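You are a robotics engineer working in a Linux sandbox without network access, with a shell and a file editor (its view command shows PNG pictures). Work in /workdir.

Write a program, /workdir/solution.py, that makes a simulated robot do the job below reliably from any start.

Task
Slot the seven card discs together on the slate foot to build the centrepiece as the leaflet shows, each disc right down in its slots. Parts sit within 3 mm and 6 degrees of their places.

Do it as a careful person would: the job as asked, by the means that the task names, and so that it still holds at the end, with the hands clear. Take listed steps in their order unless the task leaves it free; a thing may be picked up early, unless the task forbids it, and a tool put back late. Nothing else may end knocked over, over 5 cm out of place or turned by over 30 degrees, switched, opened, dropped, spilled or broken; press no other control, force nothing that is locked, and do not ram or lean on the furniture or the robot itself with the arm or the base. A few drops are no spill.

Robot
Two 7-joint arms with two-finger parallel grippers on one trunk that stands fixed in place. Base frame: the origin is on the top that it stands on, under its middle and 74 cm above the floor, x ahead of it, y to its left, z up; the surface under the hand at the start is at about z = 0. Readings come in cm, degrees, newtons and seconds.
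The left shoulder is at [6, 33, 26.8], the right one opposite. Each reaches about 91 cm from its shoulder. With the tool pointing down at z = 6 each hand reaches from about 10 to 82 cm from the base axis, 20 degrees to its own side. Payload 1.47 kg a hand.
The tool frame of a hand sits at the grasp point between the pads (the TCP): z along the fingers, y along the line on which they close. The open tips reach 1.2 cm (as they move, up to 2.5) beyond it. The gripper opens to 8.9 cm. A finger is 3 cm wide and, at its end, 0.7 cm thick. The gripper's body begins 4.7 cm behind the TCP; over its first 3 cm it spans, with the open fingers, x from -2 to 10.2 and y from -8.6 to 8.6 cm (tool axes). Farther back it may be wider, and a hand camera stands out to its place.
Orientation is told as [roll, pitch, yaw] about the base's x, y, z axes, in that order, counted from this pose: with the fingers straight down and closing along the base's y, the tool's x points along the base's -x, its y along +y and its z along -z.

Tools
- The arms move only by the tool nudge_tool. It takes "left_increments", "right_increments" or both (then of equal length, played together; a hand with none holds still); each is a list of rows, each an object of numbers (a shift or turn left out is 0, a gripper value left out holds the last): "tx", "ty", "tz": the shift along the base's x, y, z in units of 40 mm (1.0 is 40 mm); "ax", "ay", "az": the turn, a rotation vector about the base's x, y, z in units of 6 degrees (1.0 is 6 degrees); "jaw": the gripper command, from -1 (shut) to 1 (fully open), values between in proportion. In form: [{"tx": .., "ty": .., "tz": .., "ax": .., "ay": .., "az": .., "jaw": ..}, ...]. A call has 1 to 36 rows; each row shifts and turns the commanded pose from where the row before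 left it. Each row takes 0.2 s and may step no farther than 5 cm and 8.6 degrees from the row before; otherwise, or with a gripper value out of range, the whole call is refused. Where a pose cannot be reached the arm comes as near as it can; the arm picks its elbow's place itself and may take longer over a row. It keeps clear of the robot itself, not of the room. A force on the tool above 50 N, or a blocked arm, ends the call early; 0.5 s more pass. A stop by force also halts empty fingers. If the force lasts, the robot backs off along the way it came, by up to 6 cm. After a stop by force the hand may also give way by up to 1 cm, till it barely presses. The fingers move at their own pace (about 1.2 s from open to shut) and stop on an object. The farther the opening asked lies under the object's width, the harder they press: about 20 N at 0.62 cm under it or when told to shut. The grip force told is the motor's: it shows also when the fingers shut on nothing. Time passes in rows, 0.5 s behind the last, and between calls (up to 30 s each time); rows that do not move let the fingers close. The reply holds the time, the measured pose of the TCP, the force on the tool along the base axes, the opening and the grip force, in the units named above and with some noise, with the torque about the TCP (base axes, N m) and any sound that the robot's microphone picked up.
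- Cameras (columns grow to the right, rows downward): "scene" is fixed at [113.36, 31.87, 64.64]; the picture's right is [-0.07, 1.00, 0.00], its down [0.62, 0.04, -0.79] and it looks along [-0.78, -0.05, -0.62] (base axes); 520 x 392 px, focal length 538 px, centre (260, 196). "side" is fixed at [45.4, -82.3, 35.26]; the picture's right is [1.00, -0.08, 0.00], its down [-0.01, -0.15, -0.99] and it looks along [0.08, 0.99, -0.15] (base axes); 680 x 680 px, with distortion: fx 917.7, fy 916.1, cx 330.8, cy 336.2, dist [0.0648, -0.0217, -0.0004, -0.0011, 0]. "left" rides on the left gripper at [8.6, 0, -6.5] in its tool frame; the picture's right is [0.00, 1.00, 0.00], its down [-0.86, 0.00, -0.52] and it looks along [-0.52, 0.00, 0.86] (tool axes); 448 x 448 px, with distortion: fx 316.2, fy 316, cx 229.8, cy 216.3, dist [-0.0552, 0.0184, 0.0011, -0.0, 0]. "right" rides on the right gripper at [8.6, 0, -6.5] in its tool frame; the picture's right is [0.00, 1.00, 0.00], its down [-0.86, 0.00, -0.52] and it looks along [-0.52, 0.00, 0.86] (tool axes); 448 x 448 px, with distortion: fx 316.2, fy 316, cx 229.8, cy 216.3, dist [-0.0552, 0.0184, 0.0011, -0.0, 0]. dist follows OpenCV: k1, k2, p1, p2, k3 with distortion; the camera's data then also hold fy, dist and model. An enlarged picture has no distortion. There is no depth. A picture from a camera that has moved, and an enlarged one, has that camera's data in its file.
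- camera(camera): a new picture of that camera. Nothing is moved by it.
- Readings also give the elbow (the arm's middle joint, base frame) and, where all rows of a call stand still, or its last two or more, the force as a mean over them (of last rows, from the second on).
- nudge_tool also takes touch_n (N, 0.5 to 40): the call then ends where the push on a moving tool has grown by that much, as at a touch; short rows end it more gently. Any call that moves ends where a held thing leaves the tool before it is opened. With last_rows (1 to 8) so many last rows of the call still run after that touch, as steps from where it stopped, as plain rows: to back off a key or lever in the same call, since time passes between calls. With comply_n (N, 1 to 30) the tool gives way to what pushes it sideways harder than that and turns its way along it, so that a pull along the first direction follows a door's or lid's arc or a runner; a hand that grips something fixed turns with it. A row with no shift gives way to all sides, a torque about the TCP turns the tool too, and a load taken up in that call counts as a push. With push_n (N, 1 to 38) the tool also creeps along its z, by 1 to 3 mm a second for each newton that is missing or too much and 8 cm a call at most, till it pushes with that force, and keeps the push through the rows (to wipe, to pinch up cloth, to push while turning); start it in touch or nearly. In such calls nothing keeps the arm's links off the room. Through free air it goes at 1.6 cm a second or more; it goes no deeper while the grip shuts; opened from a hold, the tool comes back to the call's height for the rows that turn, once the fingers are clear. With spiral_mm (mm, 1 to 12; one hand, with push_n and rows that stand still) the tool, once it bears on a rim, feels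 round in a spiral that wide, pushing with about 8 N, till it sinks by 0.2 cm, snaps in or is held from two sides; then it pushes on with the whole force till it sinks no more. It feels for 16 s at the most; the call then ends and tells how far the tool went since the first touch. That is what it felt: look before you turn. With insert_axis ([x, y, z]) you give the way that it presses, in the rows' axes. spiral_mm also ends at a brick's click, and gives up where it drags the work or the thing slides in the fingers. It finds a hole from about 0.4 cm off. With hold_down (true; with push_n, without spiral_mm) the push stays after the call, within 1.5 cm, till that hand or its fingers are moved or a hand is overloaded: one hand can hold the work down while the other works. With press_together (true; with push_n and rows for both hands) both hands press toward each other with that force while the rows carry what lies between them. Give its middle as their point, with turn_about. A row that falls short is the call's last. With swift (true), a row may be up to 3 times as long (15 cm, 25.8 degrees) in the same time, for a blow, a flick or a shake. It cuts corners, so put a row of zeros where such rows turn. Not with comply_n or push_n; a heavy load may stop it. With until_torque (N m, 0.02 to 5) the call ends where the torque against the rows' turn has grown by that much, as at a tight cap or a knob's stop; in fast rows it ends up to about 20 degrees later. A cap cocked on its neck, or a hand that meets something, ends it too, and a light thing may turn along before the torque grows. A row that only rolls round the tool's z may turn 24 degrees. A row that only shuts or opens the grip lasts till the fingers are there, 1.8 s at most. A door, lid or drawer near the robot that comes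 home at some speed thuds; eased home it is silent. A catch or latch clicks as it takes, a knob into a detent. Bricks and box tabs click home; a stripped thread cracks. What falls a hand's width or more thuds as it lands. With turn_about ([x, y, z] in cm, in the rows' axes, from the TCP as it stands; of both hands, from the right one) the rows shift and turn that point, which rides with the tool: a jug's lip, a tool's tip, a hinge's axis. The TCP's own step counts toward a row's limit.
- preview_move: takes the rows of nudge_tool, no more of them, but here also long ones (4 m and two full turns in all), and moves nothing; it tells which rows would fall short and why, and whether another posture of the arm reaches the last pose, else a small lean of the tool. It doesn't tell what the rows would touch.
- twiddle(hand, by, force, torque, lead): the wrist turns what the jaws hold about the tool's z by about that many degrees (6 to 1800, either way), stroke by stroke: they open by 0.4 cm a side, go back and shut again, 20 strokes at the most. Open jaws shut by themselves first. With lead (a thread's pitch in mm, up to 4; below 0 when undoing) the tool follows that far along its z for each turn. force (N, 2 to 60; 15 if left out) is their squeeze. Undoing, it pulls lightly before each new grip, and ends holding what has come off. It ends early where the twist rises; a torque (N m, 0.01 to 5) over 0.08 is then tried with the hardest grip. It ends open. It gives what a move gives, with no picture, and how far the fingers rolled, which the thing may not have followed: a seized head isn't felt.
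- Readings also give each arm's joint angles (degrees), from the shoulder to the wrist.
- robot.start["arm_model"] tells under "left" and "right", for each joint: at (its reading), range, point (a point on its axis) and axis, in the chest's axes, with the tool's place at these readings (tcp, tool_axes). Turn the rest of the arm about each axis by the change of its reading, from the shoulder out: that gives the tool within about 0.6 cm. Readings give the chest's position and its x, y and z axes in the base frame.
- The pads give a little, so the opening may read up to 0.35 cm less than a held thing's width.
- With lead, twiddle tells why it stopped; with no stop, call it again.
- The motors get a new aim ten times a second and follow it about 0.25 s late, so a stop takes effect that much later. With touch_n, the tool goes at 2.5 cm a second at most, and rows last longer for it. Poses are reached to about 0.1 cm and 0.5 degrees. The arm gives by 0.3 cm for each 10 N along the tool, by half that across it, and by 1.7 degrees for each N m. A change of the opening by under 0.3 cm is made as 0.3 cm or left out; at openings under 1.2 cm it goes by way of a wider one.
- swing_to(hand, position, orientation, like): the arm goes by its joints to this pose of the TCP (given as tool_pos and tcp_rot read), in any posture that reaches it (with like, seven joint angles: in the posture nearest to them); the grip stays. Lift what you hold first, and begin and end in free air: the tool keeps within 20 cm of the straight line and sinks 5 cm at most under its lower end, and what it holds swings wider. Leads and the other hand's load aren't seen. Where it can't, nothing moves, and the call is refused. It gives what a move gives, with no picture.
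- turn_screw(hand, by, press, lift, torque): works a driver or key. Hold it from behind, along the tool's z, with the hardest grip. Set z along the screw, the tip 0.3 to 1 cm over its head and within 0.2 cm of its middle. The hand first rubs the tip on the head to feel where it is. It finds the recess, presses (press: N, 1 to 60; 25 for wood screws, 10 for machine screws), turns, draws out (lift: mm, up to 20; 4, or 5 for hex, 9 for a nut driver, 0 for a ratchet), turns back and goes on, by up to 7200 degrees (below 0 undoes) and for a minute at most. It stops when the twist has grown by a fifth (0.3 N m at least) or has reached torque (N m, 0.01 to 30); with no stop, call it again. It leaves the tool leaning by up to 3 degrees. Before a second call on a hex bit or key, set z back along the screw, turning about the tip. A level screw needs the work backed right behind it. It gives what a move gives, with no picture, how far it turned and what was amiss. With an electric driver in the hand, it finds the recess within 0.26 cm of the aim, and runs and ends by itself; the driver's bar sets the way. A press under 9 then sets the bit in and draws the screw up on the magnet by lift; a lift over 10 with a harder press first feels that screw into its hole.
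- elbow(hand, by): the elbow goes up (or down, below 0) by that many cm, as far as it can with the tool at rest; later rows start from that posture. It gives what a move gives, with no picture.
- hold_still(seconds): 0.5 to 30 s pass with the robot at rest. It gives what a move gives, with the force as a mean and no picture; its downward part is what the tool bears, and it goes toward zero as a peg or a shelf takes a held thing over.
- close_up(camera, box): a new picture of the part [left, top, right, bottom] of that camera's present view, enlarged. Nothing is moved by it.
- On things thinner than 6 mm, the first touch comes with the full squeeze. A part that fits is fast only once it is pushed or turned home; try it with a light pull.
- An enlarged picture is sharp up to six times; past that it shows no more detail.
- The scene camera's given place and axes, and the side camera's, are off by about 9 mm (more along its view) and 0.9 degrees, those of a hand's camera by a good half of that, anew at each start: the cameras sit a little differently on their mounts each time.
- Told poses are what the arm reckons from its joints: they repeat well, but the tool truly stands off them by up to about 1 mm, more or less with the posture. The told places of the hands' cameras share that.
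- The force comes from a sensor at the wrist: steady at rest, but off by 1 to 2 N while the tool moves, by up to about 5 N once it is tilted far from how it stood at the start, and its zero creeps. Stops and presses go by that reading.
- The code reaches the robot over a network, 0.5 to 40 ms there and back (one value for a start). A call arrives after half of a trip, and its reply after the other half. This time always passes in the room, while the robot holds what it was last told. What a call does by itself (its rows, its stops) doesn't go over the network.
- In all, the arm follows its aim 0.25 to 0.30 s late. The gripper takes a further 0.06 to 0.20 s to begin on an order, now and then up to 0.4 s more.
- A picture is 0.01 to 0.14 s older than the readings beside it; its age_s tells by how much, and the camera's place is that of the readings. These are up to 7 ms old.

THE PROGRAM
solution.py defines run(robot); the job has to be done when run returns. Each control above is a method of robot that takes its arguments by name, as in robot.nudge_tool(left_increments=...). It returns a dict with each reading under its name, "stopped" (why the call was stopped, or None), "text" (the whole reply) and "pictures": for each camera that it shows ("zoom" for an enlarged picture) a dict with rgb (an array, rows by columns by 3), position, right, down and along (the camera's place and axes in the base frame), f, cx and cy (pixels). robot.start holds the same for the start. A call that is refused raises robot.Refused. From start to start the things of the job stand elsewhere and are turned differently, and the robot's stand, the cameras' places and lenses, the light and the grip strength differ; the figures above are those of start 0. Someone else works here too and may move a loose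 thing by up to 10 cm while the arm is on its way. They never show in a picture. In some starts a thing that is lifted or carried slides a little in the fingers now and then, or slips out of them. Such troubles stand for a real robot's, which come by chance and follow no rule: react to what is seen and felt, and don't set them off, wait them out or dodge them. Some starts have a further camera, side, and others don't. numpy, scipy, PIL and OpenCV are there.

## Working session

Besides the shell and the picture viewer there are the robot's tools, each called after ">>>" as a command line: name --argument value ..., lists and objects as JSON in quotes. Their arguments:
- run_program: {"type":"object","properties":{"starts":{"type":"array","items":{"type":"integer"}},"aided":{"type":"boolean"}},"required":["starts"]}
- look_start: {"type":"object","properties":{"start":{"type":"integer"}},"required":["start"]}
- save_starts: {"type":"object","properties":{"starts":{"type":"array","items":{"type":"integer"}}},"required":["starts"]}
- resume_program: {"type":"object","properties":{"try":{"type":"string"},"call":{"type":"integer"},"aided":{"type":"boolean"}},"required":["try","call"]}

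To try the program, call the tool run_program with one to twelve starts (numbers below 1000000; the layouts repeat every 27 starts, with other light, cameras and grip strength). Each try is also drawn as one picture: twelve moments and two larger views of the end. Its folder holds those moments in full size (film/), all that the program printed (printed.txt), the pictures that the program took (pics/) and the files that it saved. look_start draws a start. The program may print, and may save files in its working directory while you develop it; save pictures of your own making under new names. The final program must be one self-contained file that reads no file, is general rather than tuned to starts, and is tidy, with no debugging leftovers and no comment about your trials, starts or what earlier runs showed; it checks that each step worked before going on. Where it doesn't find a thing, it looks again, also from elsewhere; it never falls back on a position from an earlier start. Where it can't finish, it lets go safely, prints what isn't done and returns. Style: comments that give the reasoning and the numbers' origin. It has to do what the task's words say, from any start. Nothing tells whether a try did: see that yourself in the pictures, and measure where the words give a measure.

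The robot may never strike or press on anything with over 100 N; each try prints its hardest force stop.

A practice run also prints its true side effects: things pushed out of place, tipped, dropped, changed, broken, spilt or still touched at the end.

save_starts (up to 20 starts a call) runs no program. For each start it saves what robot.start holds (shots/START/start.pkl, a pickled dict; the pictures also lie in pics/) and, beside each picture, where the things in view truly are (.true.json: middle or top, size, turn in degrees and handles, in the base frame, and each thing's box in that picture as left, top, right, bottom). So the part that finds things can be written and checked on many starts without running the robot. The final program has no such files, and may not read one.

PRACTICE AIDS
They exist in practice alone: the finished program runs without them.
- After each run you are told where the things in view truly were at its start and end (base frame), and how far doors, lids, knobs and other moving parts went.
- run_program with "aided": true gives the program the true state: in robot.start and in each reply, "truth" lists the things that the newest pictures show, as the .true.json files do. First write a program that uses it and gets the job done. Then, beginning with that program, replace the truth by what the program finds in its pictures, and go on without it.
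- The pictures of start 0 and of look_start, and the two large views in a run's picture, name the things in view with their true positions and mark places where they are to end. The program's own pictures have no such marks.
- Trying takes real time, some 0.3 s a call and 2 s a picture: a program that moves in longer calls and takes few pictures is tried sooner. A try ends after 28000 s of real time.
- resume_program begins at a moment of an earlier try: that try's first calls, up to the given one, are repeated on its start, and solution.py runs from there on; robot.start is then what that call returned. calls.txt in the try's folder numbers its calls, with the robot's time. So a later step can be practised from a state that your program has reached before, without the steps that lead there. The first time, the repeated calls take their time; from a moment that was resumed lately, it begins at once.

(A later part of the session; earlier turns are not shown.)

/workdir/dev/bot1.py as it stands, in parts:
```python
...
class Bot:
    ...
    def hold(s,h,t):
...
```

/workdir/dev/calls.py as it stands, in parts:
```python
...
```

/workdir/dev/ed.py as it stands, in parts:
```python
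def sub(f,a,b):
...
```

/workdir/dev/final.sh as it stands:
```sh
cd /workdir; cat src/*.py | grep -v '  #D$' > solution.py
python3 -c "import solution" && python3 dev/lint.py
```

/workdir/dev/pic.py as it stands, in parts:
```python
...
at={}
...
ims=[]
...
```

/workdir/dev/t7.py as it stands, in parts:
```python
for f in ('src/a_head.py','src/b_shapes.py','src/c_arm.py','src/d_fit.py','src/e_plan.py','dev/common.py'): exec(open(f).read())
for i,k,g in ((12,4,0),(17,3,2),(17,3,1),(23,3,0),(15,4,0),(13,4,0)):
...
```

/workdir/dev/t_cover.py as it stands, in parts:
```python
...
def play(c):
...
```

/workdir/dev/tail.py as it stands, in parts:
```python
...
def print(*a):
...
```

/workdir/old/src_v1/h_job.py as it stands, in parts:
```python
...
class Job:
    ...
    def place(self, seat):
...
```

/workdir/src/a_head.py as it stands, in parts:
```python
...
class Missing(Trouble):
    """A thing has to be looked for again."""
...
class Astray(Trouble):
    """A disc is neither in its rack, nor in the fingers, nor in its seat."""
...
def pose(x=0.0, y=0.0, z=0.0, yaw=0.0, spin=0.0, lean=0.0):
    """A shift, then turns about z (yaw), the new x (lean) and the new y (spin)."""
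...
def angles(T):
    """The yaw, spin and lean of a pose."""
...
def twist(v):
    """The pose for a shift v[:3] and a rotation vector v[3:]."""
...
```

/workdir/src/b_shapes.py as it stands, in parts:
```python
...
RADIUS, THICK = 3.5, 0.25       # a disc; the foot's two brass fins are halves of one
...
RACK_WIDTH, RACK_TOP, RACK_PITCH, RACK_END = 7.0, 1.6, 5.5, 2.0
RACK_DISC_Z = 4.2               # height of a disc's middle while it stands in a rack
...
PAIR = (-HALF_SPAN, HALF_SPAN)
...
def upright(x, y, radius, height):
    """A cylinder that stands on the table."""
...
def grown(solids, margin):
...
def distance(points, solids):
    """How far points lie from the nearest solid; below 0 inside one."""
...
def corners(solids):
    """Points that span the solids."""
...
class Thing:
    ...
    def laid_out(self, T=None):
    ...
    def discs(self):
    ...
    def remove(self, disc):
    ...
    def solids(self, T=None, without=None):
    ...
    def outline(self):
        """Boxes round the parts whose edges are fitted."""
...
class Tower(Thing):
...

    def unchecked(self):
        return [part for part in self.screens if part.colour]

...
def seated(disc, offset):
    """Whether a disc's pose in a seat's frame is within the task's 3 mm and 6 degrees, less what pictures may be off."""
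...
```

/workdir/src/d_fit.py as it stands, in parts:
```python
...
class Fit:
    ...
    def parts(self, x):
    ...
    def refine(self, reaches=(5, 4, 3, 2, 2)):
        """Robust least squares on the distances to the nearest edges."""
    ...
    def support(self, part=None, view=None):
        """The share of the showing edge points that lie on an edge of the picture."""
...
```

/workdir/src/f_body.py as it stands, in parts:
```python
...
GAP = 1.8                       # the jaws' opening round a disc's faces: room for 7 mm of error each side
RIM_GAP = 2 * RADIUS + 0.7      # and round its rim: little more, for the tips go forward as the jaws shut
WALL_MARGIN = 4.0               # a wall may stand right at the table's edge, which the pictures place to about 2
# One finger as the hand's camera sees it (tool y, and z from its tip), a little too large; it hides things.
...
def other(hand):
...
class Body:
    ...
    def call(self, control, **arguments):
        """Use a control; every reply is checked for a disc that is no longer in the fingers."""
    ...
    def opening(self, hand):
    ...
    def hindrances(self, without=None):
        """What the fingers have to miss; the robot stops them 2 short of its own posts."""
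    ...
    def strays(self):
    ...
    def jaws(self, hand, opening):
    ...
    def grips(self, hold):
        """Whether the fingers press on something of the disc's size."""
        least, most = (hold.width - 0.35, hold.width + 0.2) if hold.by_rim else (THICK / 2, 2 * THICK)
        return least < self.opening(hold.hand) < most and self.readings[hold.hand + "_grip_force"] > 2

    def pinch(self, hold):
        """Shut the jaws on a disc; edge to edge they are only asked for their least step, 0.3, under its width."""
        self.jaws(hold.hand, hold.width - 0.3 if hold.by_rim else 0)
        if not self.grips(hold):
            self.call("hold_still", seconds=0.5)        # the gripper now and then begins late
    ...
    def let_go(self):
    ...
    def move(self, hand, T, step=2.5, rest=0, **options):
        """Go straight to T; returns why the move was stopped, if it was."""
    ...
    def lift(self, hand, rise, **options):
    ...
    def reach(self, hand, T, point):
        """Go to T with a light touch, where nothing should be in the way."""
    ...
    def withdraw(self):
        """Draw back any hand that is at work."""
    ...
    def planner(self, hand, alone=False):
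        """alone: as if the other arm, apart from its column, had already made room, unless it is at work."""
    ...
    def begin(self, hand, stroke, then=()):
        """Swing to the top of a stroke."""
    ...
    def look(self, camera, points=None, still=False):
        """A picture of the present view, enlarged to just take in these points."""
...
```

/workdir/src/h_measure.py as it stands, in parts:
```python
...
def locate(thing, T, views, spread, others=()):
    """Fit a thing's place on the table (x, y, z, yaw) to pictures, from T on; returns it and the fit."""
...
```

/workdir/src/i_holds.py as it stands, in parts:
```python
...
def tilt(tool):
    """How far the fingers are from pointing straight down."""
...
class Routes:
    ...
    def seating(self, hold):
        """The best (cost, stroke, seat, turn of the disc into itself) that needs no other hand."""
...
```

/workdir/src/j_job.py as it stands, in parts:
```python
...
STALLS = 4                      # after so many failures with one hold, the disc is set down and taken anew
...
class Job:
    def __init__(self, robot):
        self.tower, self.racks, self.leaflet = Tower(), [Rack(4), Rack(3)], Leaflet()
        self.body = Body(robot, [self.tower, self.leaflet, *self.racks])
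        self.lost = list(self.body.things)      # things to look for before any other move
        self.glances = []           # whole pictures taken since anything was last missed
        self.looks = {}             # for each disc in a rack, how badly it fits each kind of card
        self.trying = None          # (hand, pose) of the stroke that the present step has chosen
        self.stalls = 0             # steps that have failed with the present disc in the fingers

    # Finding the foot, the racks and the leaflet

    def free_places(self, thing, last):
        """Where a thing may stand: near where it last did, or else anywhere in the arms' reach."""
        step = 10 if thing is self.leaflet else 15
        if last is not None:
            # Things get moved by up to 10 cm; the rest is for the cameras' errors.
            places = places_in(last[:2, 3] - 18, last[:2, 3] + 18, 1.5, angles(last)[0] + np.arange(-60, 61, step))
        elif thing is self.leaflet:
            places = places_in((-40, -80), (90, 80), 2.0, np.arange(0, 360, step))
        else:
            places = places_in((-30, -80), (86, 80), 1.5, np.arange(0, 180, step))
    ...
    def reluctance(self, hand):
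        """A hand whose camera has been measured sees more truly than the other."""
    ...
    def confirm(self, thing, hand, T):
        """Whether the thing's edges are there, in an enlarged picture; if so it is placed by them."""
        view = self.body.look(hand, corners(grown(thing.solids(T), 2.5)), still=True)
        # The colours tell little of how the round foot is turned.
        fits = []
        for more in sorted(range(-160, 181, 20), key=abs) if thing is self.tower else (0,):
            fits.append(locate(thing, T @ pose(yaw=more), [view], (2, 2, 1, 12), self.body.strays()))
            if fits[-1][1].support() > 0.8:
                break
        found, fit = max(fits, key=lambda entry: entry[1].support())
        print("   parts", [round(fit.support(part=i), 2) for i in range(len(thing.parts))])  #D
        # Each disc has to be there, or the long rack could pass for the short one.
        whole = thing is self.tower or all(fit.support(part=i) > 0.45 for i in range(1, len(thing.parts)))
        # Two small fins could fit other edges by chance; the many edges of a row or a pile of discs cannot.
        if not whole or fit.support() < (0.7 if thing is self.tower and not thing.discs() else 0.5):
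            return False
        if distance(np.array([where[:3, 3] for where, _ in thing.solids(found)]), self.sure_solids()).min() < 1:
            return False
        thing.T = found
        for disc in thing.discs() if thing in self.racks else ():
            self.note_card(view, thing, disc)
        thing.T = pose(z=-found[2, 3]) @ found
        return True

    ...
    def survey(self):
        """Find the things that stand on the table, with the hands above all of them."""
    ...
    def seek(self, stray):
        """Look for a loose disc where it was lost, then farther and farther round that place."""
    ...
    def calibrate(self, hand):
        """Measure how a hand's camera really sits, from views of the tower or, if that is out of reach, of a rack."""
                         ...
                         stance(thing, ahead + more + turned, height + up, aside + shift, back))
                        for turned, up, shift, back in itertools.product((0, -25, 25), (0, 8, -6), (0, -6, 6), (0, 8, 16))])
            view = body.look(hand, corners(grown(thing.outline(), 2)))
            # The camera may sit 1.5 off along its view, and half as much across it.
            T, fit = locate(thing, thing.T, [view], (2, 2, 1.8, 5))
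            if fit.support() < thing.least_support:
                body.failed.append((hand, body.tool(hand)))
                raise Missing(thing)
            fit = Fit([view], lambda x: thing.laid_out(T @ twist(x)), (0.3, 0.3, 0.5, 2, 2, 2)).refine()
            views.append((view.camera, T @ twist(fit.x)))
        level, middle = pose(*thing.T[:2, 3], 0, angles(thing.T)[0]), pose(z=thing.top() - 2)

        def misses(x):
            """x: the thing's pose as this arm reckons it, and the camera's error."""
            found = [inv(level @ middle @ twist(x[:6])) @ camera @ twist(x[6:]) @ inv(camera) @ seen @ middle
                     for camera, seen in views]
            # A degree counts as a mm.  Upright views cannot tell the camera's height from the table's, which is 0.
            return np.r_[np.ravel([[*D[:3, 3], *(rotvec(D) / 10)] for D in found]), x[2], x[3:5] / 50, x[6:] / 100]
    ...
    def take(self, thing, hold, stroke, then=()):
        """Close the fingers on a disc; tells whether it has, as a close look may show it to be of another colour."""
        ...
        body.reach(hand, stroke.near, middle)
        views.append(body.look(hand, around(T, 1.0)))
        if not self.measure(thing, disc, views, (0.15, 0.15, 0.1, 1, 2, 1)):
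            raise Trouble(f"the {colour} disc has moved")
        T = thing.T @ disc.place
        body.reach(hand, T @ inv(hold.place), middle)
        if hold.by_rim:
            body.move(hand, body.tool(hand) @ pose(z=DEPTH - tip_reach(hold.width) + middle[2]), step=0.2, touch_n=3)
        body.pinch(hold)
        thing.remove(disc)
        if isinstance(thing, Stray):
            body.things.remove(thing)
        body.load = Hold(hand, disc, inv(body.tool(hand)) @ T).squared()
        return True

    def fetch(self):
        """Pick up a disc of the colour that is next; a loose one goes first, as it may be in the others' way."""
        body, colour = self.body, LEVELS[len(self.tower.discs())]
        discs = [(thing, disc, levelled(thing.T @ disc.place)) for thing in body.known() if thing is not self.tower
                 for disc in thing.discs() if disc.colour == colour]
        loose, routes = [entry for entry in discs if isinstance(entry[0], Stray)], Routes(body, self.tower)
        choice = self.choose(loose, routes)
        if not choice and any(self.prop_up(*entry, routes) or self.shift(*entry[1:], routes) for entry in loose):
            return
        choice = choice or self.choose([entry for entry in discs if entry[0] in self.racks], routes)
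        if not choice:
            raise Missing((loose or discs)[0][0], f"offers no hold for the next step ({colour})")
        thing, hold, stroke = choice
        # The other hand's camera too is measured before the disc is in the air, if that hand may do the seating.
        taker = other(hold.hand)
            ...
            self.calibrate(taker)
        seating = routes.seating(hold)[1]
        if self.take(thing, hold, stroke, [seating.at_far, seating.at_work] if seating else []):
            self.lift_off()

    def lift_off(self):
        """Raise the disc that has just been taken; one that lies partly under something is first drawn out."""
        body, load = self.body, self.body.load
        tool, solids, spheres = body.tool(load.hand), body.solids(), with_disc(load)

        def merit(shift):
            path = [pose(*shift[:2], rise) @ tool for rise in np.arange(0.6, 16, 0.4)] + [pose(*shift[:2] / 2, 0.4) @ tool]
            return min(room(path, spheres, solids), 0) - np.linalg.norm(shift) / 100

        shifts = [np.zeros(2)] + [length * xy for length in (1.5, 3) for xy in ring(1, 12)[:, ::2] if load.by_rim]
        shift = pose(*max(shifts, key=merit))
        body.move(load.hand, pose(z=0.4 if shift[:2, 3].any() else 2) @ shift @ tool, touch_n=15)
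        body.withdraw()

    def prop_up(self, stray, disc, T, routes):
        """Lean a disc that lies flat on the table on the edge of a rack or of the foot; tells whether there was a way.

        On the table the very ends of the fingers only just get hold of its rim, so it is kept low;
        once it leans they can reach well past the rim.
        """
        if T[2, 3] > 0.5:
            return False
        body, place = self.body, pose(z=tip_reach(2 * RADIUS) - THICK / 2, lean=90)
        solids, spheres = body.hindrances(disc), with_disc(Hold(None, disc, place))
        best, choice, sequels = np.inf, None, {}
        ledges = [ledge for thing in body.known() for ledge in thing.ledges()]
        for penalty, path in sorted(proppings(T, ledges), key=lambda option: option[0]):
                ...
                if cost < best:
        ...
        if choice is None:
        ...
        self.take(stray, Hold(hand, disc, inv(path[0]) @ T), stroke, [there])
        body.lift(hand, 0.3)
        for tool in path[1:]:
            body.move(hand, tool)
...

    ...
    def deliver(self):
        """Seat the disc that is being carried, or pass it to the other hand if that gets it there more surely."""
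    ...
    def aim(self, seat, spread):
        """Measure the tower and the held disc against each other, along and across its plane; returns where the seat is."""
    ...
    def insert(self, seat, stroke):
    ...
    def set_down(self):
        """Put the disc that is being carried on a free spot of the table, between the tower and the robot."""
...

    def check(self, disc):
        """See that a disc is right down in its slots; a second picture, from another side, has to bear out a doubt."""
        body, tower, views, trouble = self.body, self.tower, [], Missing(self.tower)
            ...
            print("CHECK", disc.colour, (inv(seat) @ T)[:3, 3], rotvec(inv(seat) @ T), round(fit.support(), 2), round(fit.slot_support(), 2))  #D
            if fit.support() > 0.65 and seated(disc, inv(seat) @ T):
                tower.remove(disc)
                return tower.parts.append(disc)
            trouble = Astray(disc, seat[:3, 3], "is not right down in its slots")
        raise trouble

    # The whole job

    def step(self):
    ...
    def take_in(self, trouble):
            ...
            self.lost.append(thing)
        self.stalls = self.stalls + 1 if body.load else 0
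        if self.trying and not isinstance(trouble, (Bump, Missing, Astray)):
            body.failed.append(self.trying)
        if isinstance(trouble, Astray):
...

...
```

```bash
cd /workdir && python3 dev/calls.py 041_start4 540 632 | cut -c1-230; python3 dev/pic.py 041_start4 550-574 3 450
```

```text
540 None close_up right   
541 804.2 nudge_tool right d[ 0.08  0.15 -4.48] jaw at [32.62, 14.01, 6.9] [0.0, 1.6, -126.5] w1.8 g0.0 F[-0.3, -0.2, -0.2]   
542 805.6 nudge_tool right d[0 0 0] jaw-1.0 at [32.63, 14.01, 6.9] [0.0, 1.6, -126.5] w0.23 g24.5 F[0.2, -0.4, -0.3]   
543 806.9 nudge_tool right d[ 0.01 -0.03  7.89] jaw at [32.65, 13.93, 14.79] [0.0, 1.8, -126.5] w0.23 g24.7 F[-0.1, -0.6, -0.6]   
544 808.2 nudge_tool right d[0 0 0] jaw-0.797752808988764 at [32.67, 13.95, 14.8] [0.0, 1.8, -126.5] w0.81 g0.0 F[0.0, -0.6, -0.3]   
545 809.2 nudge_tool right d[0 0 0] jaw-1.0 at [32.67, 13.95, 14.8] [0.0, 1.8, -126.5] w0.0 g22.7 F[0.0, -0.6, -0.4]   
546 810.2 nudge_tool right d[0. 0. 3.] jaw at [32.66, 13.95, 17.74] [0.0, 1.8, -126.5] w0.0 g22.5 F[0.0, -0.3, -0.2]   
547 812.2 swing_to right -> [ 43.85 -11.17  42.46] like [30. -5.  0. 90.  0. 95.  0.] at [43.89, -11.24, 42.5] [0.0, 0.1, -150.0] w0.0 g22.6 F[0.0, -0.5, -0.3] [31. -5. -1. 90. -0. 95. -0.]  
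548 814.3 swing_to left -> [44.7  13.99 38.  ] like [ 21.  -8.   5. 101.   1.  87.  26.] at [44.76, 14.08, 38.03] [0.1, 0.0, 180.0] w1.83 g0.1 F[0.3, 0.2, 0.4] [ 19.  -8.   6. 101.   1.  87.  25.]  
549 815.4 hold_still    
550 None camera left   
551 818.6 swing_to left -> [36.73 11.45 18.93] like [ 35. -15.  -0. 140.  -0.  56.   2.] at [36.67, 11.44, 18.93] [-0.1, 0.1, 146.4] w1.83 g0.0 F[0.4, -0.3, 0.7] [ 35. -16.  -0. 140.  -0.  56.   2.]  
552 819.6 hold_still    
553 None close_up left   
554 822.3 swing_to left -> [31.78  4.13 19.11] like [ 49. -13.  -0. 137.  -0.  56. -47.] at [31.77, 4.12, 19.09] [0.2, 0.0, 84.7] w1.83 g0.0 F[0.4, -0.2, 0.5] [ 47. -13.   1. 137.   0.  56. -48.]  
555 823.3 hold_still    
556 None close_up left   
557 828.4 swing_to left -> [49.71 32.97 42.46] like [-0. -5.  0. 90.  0. 95.  0.] at [49.67, 33.04, 42.44] [-0.1, 0.2, 179.9] w1.83 g0.1 F[0.2, -0.5, 0.3] [ 0. -5. -0. 90. -0. 95.  0.]  
558 830.4 swing_to right -> [37.38 13.66 25.23] like [56. 17.  0. 91. -0. 72. 62.] at [37.38, 13.65, 25.21] [0.4, -0.1, 173.6] w0.0 g22.5 F[0.2, -0.2, -0.3] [54. 18.  3. 90. -1. 72. 63.]  
559 831.4 hold_still    
560 None close_up right   
561 832.8 nudge_tool right d[0 0 0] jaw-0.5955056179775281 at [37.4, 13.64, 25.22] [0.3, -0.1, 173.6] w1.8 g0.1 F[0.3, -0.1, -0.4]   
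562 834.8 swing_to left -> [48.22 44.29 42.46] like [-15.  -5.   0.  90.   0.  95.   0.] at [48.22, 44.24, 42.42] [0.0, 0.1, -165.1] w1.83 g0.1 F[0.4, -0.3, 0.6] [-7. -5. -8. 90. -1. 95.  1.]  
563 836.6 swing_to right -> [31.72 14.74 18.32] like [ 64.  17.  -0. 103.  -7.  62.  14.] at [31.73, 14.73, 18.33] [6.2, 0.1, -126.4] w1.8 g0.1 F[-0.2, -0.1, -0.4] [ 64.  17.  -0. 103.  -7.  61.  14.]  
564 840.0 nudge_tool right d[-0.01  0.01 -7.01] jaw at [31.73, 14.69, 11.31] [6.5, -0.1, -126.5] w1.8 g0.2 F[0.1, -0.1, -0.4]   
565 841.3 nudge_tool right d[-0.    0.03  0.01] jaw at [31.72, 14.77, 11.32] [6.5, -0.1, -126.5] w1.8 g0.0 F[0.3, -0.2, -0.1]   
566 842.3 hold_still    
567 None close_up right   
568 844.9 nudge_tool right d[ 0.42 -0.34 -4.46] jaw at [32.14, 14.4, 6.83] [6.5, -0.2, -126.5] w1.8 g0.0 F[0.0, -0.2, -0.2]   
569 846.2 nudge_tool right d[0 0 0] jaw-1.0 at [32.14, 14.45, 6.89] [6.9, 0.1, -126.5] w0.23 g24.4 F[-0.2, 0.0, 0.1]   
570 847.6 nudge_tool right d[0. 0. 2.] jaw at [32.1, 14.42, 8.95] [6.8, 0.2, -126.5] w0.23 g24.8 F[0.1, 0.0, -1.6]   
571 848.8 nudge_tool right d[0. 0. 7.] jaw at [32.11, 14.34, 15.81] [6.8, 0.1, -126.6] w0.23 g24.3 F[0.4, 0.2, -1.7]   
572 850.9 swing_to right -> [48.57 20.52 18.95] like [51. 54. -0. 43.  1. 85. 34.] at [48.61, 20.54, 18.93] [0.1, -2.1, -163.4] w0.23 g24.7 F[0.4, -0.4, -1.7] [51. 54. -0. 43.  2. 85. 34.]  
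573 851.9 hold_still    
574 None close_up right   
575 853.2 nudge_tool right d[0. 0. 3.] jaw at [48.6, 20.52, 21.93] [0.1, -2.1, -163.4] w0.23 g23.7 F[0.2, -0.1, -2.1]   
576 854.2 nudge_tool right d[ 0.    0.   16.07] jaw at [48.55, 20.43, 22.66] [0.1, -2.0, -163.4] w0.23 g24.4 F[-0.2, -0.5, -2.1]   
577 None camera scene   
578 None camera left   
579 None camera right   
580 857.6 swing_to right -> [28.43 -4.88 57.65] like [ 57.   2.  -7.  51.   2. 128.  34.] at [28.44, -4.81, 57.62] [0.3, -2.1, -163.5] w0.23 g24.0 F[0.0, -0.2, -1.6] [ 51.   2.   0.  51.   1. 128.  35.]  
581 859.9 swing_to right -> [27.85  4.83 42.46] like [60. -5.  0. 90.  0. 95.  0.] at [27.82, 4.87, 42.45] [-0.2, 0.0, -120.1] w0.23 g24.2 F[0.3, -0.3, -1.8] [54. -5.  5. 90.  1. 95. -0.]  
582 862.0 swing_to left -> [60.03 25.79 38.  ] like [ 8. 16. -0. 72.  0. 92. 22.] at [60.06, 25.97, 38.02] [0.0, 0.1, -166.0] w1.83 g0.0 F[0.3, -0.5, 0.4] [ 5. 16.  3. 72. -1. 92. 22.]  
583 863.0 hold_still    
584 None camera left   
585 None close_up left   
586 864.9 swing_to left -> [48.22 44.29 42.46] like [-15.  -5.   0.  90.   0.  95.   0.] at [48.13, 44.47, 42.51] [0.0, -0.1, -165.2] w1.83 g0.1 F[0.4, -0.2, 0.1] [-8. -5. -7. 90. -1. 95.  0.]  
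587 866.8 swing_to right -> [48.73 20.49 18.94] like [51. 54.  1. 42.  0. 86. 34.] at [48.75, 20.49, 18.99] [0.0, -2.0, -163.4] w0.23 g24.4 F[-0.2, -0.2, -1.6] [51. 54. -1. 43.  2. 85. 34.]  
588 867.8 hold_still    
589 None close_up right   
590 869.1 nudge_tool right d[0. 0. 3.] jaw at [48.72, 20.49, 21.94] [0.0, -2.1, -163.3] w0.23 g24.7 F[-0.2, 0.0, -1.9]   
591 870.2 nudge_tool right d[ 0.    0.   16.06] jaw at [48.65, 20.44, 22.77] [-0.1, -2.0, -163.3] w0.23 g24.7 F[0.4, -0.4, -1.7]   
592 None camera scene   
593 None camera left   
594 None camera right   
595 873.6 swing_to right -> [28.44 -4.89 57.78] like [ 54.   2.  -4.  51.   2. 128.  34.] at [28.45, -4.81, 57.74] [0.0, -1.9, -163.4] w0.23 g25.1 F[0.7, -0.4, -1.7] [ 50.   2.   1.  51.   1. 128.  35.]  
596 875.9 swing_to right -> [27.85  4.83 42.46] like [60. -5.  0. 90.  0. 95.  0.] at [27.87, 4.81, 42.52] [0.1, 0.1, -119.9] w0.23 g24.5 F[0.2, -0.3, -2.2] [53. -5.  6. 90.  0. 95. -1.]  
597 877.1 swing_to left -> [59.19 19.66 38.  ] like [13. 17.  2. 71. -1. 93.  1.] at [59.19, 19.72, 38.0] [-0.1, -0.3, 166.4] w1.83 g0.1 F[0.2, -1.4, 0.4] [12. 17.  2. 70. -1. 93.  1.]  
598 878.1 hold_still    
599 None camera left   
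600 None close_up left   
601 880.0 swing_to left -> [48.22 44.29 42.46] like [-15.  -5.   0.  90.   0.  95.   0.] at [48.11, 44.53, 42.52] [0.1, 0.3, -164.9] w1.83 g0.0 F[0.2, -0.5, 0.5] [-15.  -5.  -1.  90.   0.  95.  -0.]  
602 882.1 swing_to right -> [48.72 20.45 18.94] like [51. 54.  1. 43.  1. 85. 34.] at [48.77, 20.52, 18.92] [0.1, -2.3, -163.4] w0.23 g24.3 F[-0.2, -0.2, -1.8] [51. 54.  0. 42.  1. 86. 34.]  
603 883.1 hold_still    
604 None close_up right   
605 884.4 nudge_tool right d[0. 0. 3.] jaw at [48.71, 20.42, 21.99] [0.1, -2.3, -163.4] w0.23 g24.4 F[0.2, -0.3, -1.1]   
606 885.2 nudge_tool right d[ 0.    0.   16.01] jaw at [48.63, 20.31, 22.66] [0.1, -2.1, -163.4] w0.23 g24.8 F[0.2, -0.8, -0.6]   
607 None camera scene   
608 None camera left   
609 None camera right   
610 888.8 swing_to right -> [28.48 -4.92 57.65] like [ 55.   2.  -5.  51.   2. 129.  34.] at [28.55, -4.84, 57.64] [0.3, -2.1, -163.3] w0.23 g24.3 F[0.1, 0.0, -0.5] [ 50.   2.   0.  51.   1. 129.  35.]  
611 891.1 swing_to right -> [27.85  4.83 42.46] like [60. -5.  0. 90.  0. 95.  0.] at [27.84, 4.79, 42.48] [-0.1, 0.0, -120.0] w0.23 g24.6 F[0.0, -0.1, 0.0] [54. -5.  6. 90.  1. 95. -0.]  
612 892.4 swing_to left -> [59.77 25.29 38.  ] like [ 6. 15.  2. 73. -1. 92. 20.] at [59.78, 25.29, 38.04] [-0.2, -0.1, -168.7] w1.83 g0.0 F[0.7, -0.3, 0.4] [ 6. 16.  3. 72. -1. 92. 20.]  
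613 893.4 hold_still    
614 None camera left   
615 None close_up left   
616 898.3 swing_to right -> [ 43.85 -11.17  42.46] like [30. -5.  0. 90.  0. 95.  0.] at [43.99, -11.31, 42.43] [0.0, 0.1, -150.1] w0.23 g24.3 F[0.4, 0.1, -0.5] [38. -5. -8. 90. -1. 95.  0.]  
617 900.7 swing_to left -> [56.22 10.64 38.  ] like [ 24.  17.   0.  70.  -0.  93. -20.] at [56.22, 10.67, 37.99] [-0.1, -0.2, 136.4] w1.83 g0.1 F[0.3, 0.0, 0.5] [ 23.  17.   2.  70.  -1.  93. -19.]  
618 901.7 hold_still    
619 None camera left   
620 None close_up left   
621 906.9 swing_to right -> [ 48.22 -21.71  42.46] like [15. -5.  0. 90.  0. 95.  0.] at [48.28, -21.77, 42.48] [-0.2, 0.0, -164.9] w0.23 g24.4 F[0.1, -0.3, -0.2] [21. -5. -5. 90. -0. 95.  0.]  
622 908.9 swing_to left -> [43.71 11.69 38.  ] like [ 30.  -8.  -1. 101.  -0.  87. -82.] at [43.68, 11.74, 37.97] [-0.2, -0.1, 68.9] w1.83 g0.0 F[0.1, -0.8, 0.4] [ 30.  -8.  -0. 101.  -0.  87. -82.]  
623 909.9 hold_still    
624 None camera left   
625 None close_up left   
626 918.9 swing_to left -> [49.89 33.56 41.94] like [ 30.  -5. -30.  90.   0.  95.   0.] at [49.86, 33.49, 41.97] [2.3, -0.9, 180.0] w1.83 g0.1 F[0.3, -0.7, 0.4] [ 24.  -5. -24.  90.   0.  95.  -0.]  
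627 921.2 swing_to right -> [ 6.04 11.14 38.  ] like [59. -7. 29. 99.  3. 88. 24.] at [6.14, 11.11, 38.0] [0.0, 0.0, -117.6] w0.23 g24.3 F[0.2, -0.1, -0.5] [58. -8. 30. 99.  4. 87. 24.]  
628 922.2 hold_still    
629 None camera right   
630 926.2 swing_to right -> [ 41.88 -30.24  46.  ] like [-12. -18.  12.  96.   4. 102.   8.] at [33.35, -3.14, 41.93] [0.4, -0.3, -152.2] w0.0 g22.9 F[2.0, -1.1, -2.5] [ 24. -12.  20.  97.   4.  95.  16.] stopped (right hand): the
631 None camera scene   
632 None camera left   
[550, 553, 556, 560, 567, 574]
```

View /workdir/view/a.jpg

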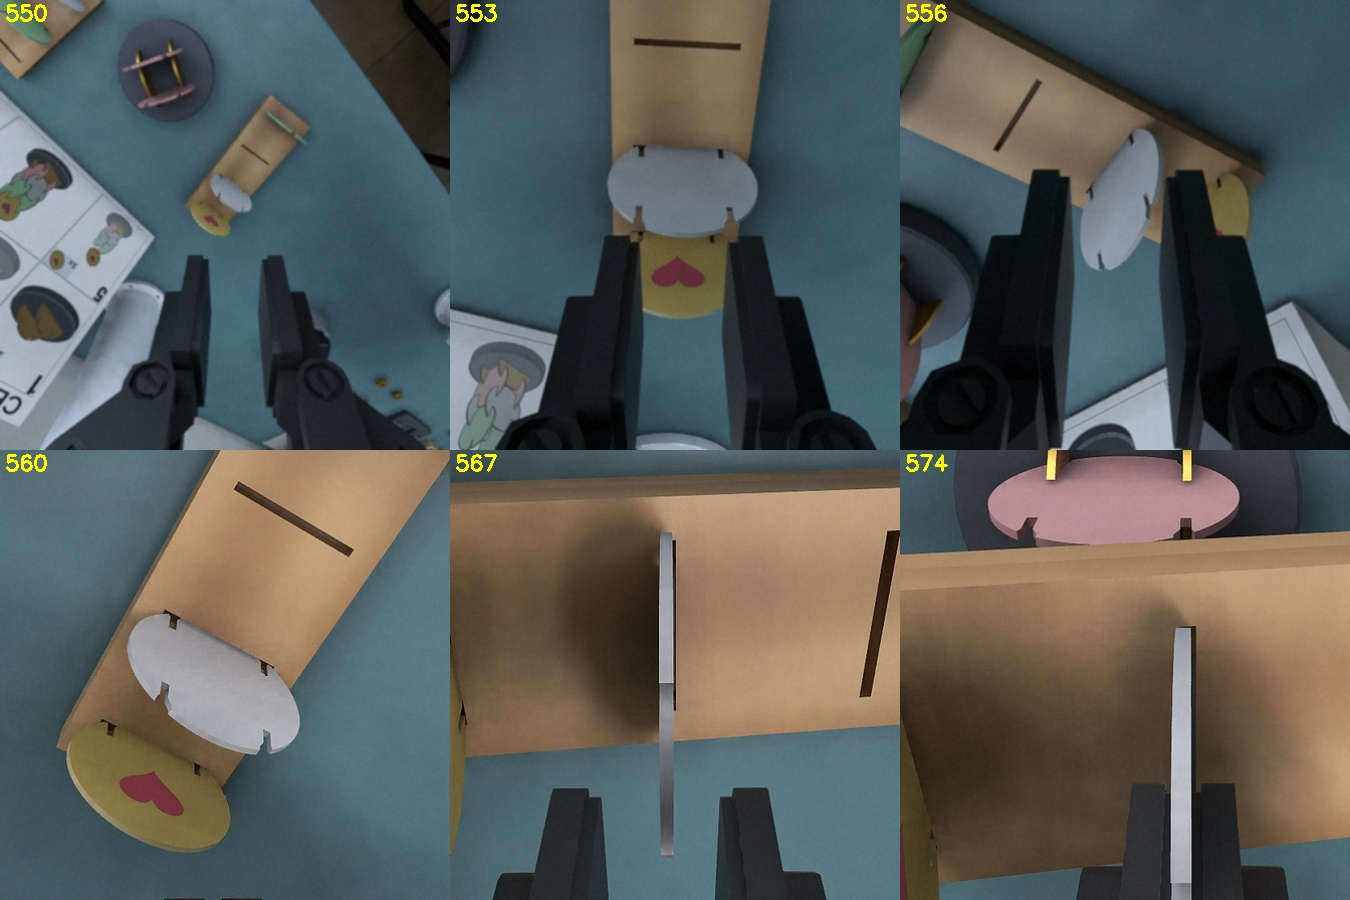

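```bash
cd /workdir && cp -r src dev/src_045 && python3 - <<'EOF'
import sys; sys.path.insert(0,'dev')
from ed import sub
# ---- 1: a light pinch on the rim
sub('f_body.py','''WALL_MARGIN = 4.0 ''','''RIM_PINCH = 2 * RADIUS - 0.12   # this presses on a rim with 2 to 3 N; the full 20 would pop the disc out or buckle it
WALL_MARGIN = 4.0 ''')
sub('f_body.py','''        least, most = (hold.width - 0.35, hold.width + 0.2) if hold.by_rim else (THICK / 2, 2 * THICK)
        return least < self.opening(hold.hand) < most and self.readings[hold.hand + "_grip_force"] > 2

    def pinch(self, hold):
        """Shut the jaws on a disc; edge to edge they are only asked for their least step, 0.3, under its width."""
        self.jaws(hold.hand, hold.width - 0.3 if hold.by_rim else 0)
''','''        opening, force = self.opening(hold.hand), self.readings[hold.hand + "_grip_force"]
        if hold.by_rim:
            # So light a pinch shows partly as force, partly as jaws that stop short; empty ones reach their aim.
            return opening < hold.width + 0.2 and force + 20 * (opening - RIM_PINCH) > 1
        return THICK / 2 < opening < 2 * THICK and force > 2

    def weight(self, hand):
        """What the wrist bears, to about 0.1 N, from a zero that creeps."""
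        return -self.call("hold_still", seconds=1.0)[hand + "_ft_force"][2]

    def pinch(self, hold):
        self.jaws(hold.hand, RIM_PINCH if hold.by_rim else 0)
''')
sub('j_job.py','''        body.lift(hand, 0.3)
        for tool in path[1:]:''','''        body.lift(hand, 0.6)        # half of this only takes the tips' pressure off the table
        for tool in path[1:]:''')

# ---- 2: discs that lean in their slots
sub('b_shapes.py','''    def unchecked(self):
''','''    def unsettle(self):
        """The top discs, which no others tie, may have been knocked aslant or out; they have to be seen again."""
        top = max(part.place[2, 3] for part in self.parts + self.screens)
        for disc in self.discs():
            if disc.place[2, 3] > top - 1:
                self.remove(disc)
                self.screens.append(disc)

    def unchecked(self):
''')
sub('j_job.py','''        self.stalls = 0             # steps''','''        self.tare = 0.0             # what the wrist bore just before the present disc was taken
        self.straightened = []      # the disc, for each time that one was stood upright in its slots
        self.stalls = 0             # steps''')
sub('j_job.py','''        for more in sorted(range(-160, 181, 20), key=abs) if thing is self.tower else (0,):''',
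'''        for more in sorted(range(-80, 81, 20), key=abs) if thing is self.tower else (0,):''')
sub('j_job.py','''(0.7 if thing is self.tower and not thing.discs() else 0.5)''','''(0.7 if thing is self.tower and len(thing.parts) == len(PAIR) else 0.5)''')
sub('j_job.py','''            fit = Fit([view], lambda x: thing.laid_out(T @ twist(x)), (0.3, 0.3, 0.5, 2, 2, 2)).refine()
''','''            screens = [(part.plate, T @ part.place) for part in thing.screens if part.colour]
            fit = Fit([view], lambda x: thing.laid_out(T @ twist(x)), (0.3, 0.3, 0.5, 2, 2, 2), screens).refine()
''')
sub('j_job.py','''    def check(self, disc):
''','''    def straighten(self, disc):
        """Stand a disc upright in its slots, between fingers that do not quite grip it; tells whether there was a way."""
        body, tower, options = self.body, self.tower, []
        hands = [other(body.load.hand)] if body.load else HANDS
        for hand, spin, flip in itertools.product(hands, range(-30, 31, 15), (0, 180)):
            grasp = disc.place @ pose(yaw=flip, spin=spin) @ pose(z=REACH) @ DOWN
            stroke = body.planner(hand, alone=True).stroke(tower.T @ grasp, GAP, body.hindrances(disc))
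            options.append((stroke.cost + abs(spin) / 3 + self.reluctance(hand), hand, grasp, stroke))
        cost, hand, grasp, stroke = min(options, key=lambda option: option[0])
        if cost == np.inf:
            return False
        print("straighten", hand, round(cost, 1))  #D
        self.straightened.append(disc)
        self.calibrate(hand)
        body.jaws(hand, GAP)
        body.begin(hand, stroke)
        view = body.look(hand, corners(grown(tower.outline(), 1)))
        found, fit = locate(tower, tower.T, [view], (0.6, 0.6, 0.05, 2), body.strays())
        if fit.support() < tower.least_support:
            raise Missing(tower)
        tower.T = found
        body.reach(hand, tower.T @ grasp, (0, 0, 0))
        # With 1 mm to spare on each side it leans by a degree at most, and from there it settles upright.
        body.jaws(hand, THICK + 0.2)
        body.jaws(hand, GAP)
        return True

    def check(self, disc):
''')
sub('j_job.py','''            if fit.support() > 0.65 and seated(disc, inv(seat) @ T):
                tower.remove(disc)
                return tower.parts.append(disc)
''','''            if fit.support() > 0.65 and seated(disc, inv(seat) @ T):
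                # The play in the slots lets it lean by nearly 4 degrees, which the next level's flares would not forgive.
                leans = abs(angles(inv(seat) @ T)[2]) > 2 and self.straightened.count(disc) < 3
                if not (leans and self.straighten(disc)):
                    tower.remove(disc)
                    tower.parts.append(disc)
                return
''')
sub('j_job.py','''        self.trying = None
        self.body.withdraw()
        if any(not isinstance(thing, Stray) for thing in self.lost):
            self.survey()
        elif self.body.load and self.stalls >= STALLS:
            self.stalls = 0
            self.set_down()
        elif self.body.load:
            self.deliver()
        elif self.lost:
            self.seek(self.lost[0])
        elif self.tower.unchecked():
            self.check(self.tower.unchecked()[0])
        elif''','''        self.trying, load = None, self.body.load
        self.body.withdraw()
        if any(not isinstance(thing, Stray) for thing in self.lost):
            self.survey()
        elif load and (self.lost or self.stalls >= STALLS):
            self.stalls = 0
            self.set_down()
        elif self.lost:
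            self.seek(self.lost[0])
        elif self.tower.unchecked() and not (load and load.by_rim):
            self.check(self.tower.unchecked()[0])
        elif load:
            self.deliver()
        elif''')
sub('j_job.py','''        self.stalls = self.stalls + 1 if body.load else 0
''','''        self.stalls = self.stalls + 1 if body.load else 0
        self.tower.unsettle()
''')

# ---- 3: a disc that is jammed in a groove
sub('j_job.py','''        body.pinch(hold)
        thing.remove(disc)
''','''        self.tare = body.weight(hand)
        body.pinch(hold)
        thing.remove(disc)
''')
sub('j_job.py','''        if self.take(thing, hold, stroke, [seating.at_far, seating.at_work] if seating else []):
            self.lift_off()

''','''        if self.take(thing, hold, stroke, [seating.at_far, seating.at_work] if seating else []):
            if isinstance(thing, Stray):
                self.ease_out()
            self.lift_off()

    def ease_out(self):
        """A disc that has fallen into a groove aslant can jam and take the rack along; upright it has play."""
        body, load = self.body, self.body.load
        tool = body.tool(load.hand)
        T = tool @ load.place
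        lean = math.degrees(math.asin(T[2, 1]))
        # A frame at the middle of the groove's depth, with y across it.
        groove = pose(*T[:3, 3], angles(T)[0], lean=lean) @ pose(z=(RACK_TOP - RACK_DISC_Z - RADIUS) / 2)
        if abs(lean) > 15 or distance(groove[:3, 3], body.solids()) > -0.2:
            return
        for more in (0, -2, 2):
            righted = groove @ pose(lean=more - lean) @ inv(groove) @ tool
            body.move(load.hand, righted, touch_n=5)
            body.lift(load.hand, 2, touch_n=15)
            # A disc weighs under 0.1 N; even one end of the short rack weighs 0.6.
            borne = body.weight(load.hand) - self.tare
            print("   eased out", round(lean, 1), more, round(borne, 2))  #D
            if borne < 0.45:
                return
            body.move(load.hand, righted, touch_n=5)
        body.let_go()
        raise Astray(load.disc, T[:3, 3], "is jammed in a groove")

''')
EOF
python3 - <<'EOF'
import sys; sys.path.insert(0,'/workdir')
EOF
sh dev/final.sh; python3 - <<'EOF'
import sys; sys.path.insert(0,'/workdir')
from solution import *
np.set_printoptions(precision=2,suppress=True)
# groove frame check
for T in (pose(10,5,4.2,53,-2,-6.7), pose(10,5,4.2,53,170,6.7), pose(10,5,4.2,-120,80,5)):
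    lean=math.degrees(math.asin(T[2,1])); g=pose(*T[:3,3],angles(T)[0],lean=lean)@pose(z=(RACK_TOP-RACK_DISC_Z-RADIUS)/2)
    print(lean, g[:3,3], g[:3,1], T[:3,1], (g@pose(lean=-lean)@inv(g)@T)[:3,1])
# grasp check
g=pose(spin=15)@pose(z=REACH)@DOWN; print(inv(g), tilt(g))
EOF
```

```text
unused top ['run']
unused methods []
unused attrs set()
UNDEFINED spin top
UNDEFINED flip top
UNDEFINED depth top
UNDEFINED lean top
UNDEFINED self top
2507 lines; long: []
['print("The leaflet was not seen anywhere near the work.")', 'return print("All seven discs are down in their slots.")', 'print("Setback:", trouble)', 'print("Not done: these discs are not in their slots:", ", ".join(left)']
-6.700000000000001 [10.28  4.79  1.17] [-0.79  0.6  -0.12] [-0.79  0.6  -0.12] [-0.8  0.6  0. ]
6.700000000000001 [9.72 5.21 1.17] [-0.79  0.6   0.12] [-0.79  0.6   0.12] [-0.8  0.6 -0. ]
4.999999999999998 [10.23  4.87  1.16] [ 0.86 -0.5   0.09] [ 0.86 -0.5   0.09] [ 0.87 -0.5   0.  ]
[[-0.97 -0.    0.26 -0.  ]
 [ 0.    1.    0.    0.  ]
 [-0.26 -0.   -0.97  2.7 ]
 [ 0.    0.    0.    1.  ]] 15.000000000000018
```

```bash
cd /workdir && python3 - <<'EOF'
import sys; sys.path.insert(0,'dev')
from ed import sub
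sub('j_job.py','"Not done: these discs are not in their slots:"','"Not done: these discs were not seen to be down in their slots:"')
EOF
sh dev/final.sh >/dev/null; cat dev/ck.py
```

```text
"""python3 dev/ck.py RUN : unusual lines in the replies, and the least margin to the table's outline"""
import sys,pickle,glob,re,numpy as np
for d in sorted(x for p in sys.argv[1:] for x in glob.glob(f'/workdir/runs/{p}*')):
    st,L=pickle.load(open(d+'/log.pkl','rb')); out=[]; F=0; ref=0
    for i,(n,k,r) in enumerate(L):
        if isinstance(r,str): ref+=1; continue
        for line in r['text'].split('\n'):
            if re.search('leant|blocked|would meet|sound|thud|heard|left the tool|force',line) and not re.match(r'\w+_(ft_force|grip_force)',line) and 'mean' not in line and 'as much as was asked' not in line: out.append((i+1,line[:130]))
        for h in ('left','right'):
            if h+'_ft_force' in r: F=max(F,np.linalg.norm(r[h+'_ft_force']))
    print('##',d[14:],'calls',len(L),'refused',ref,'max force',round(F,1))
    for o in out[:12]: print('   ',*o)
```

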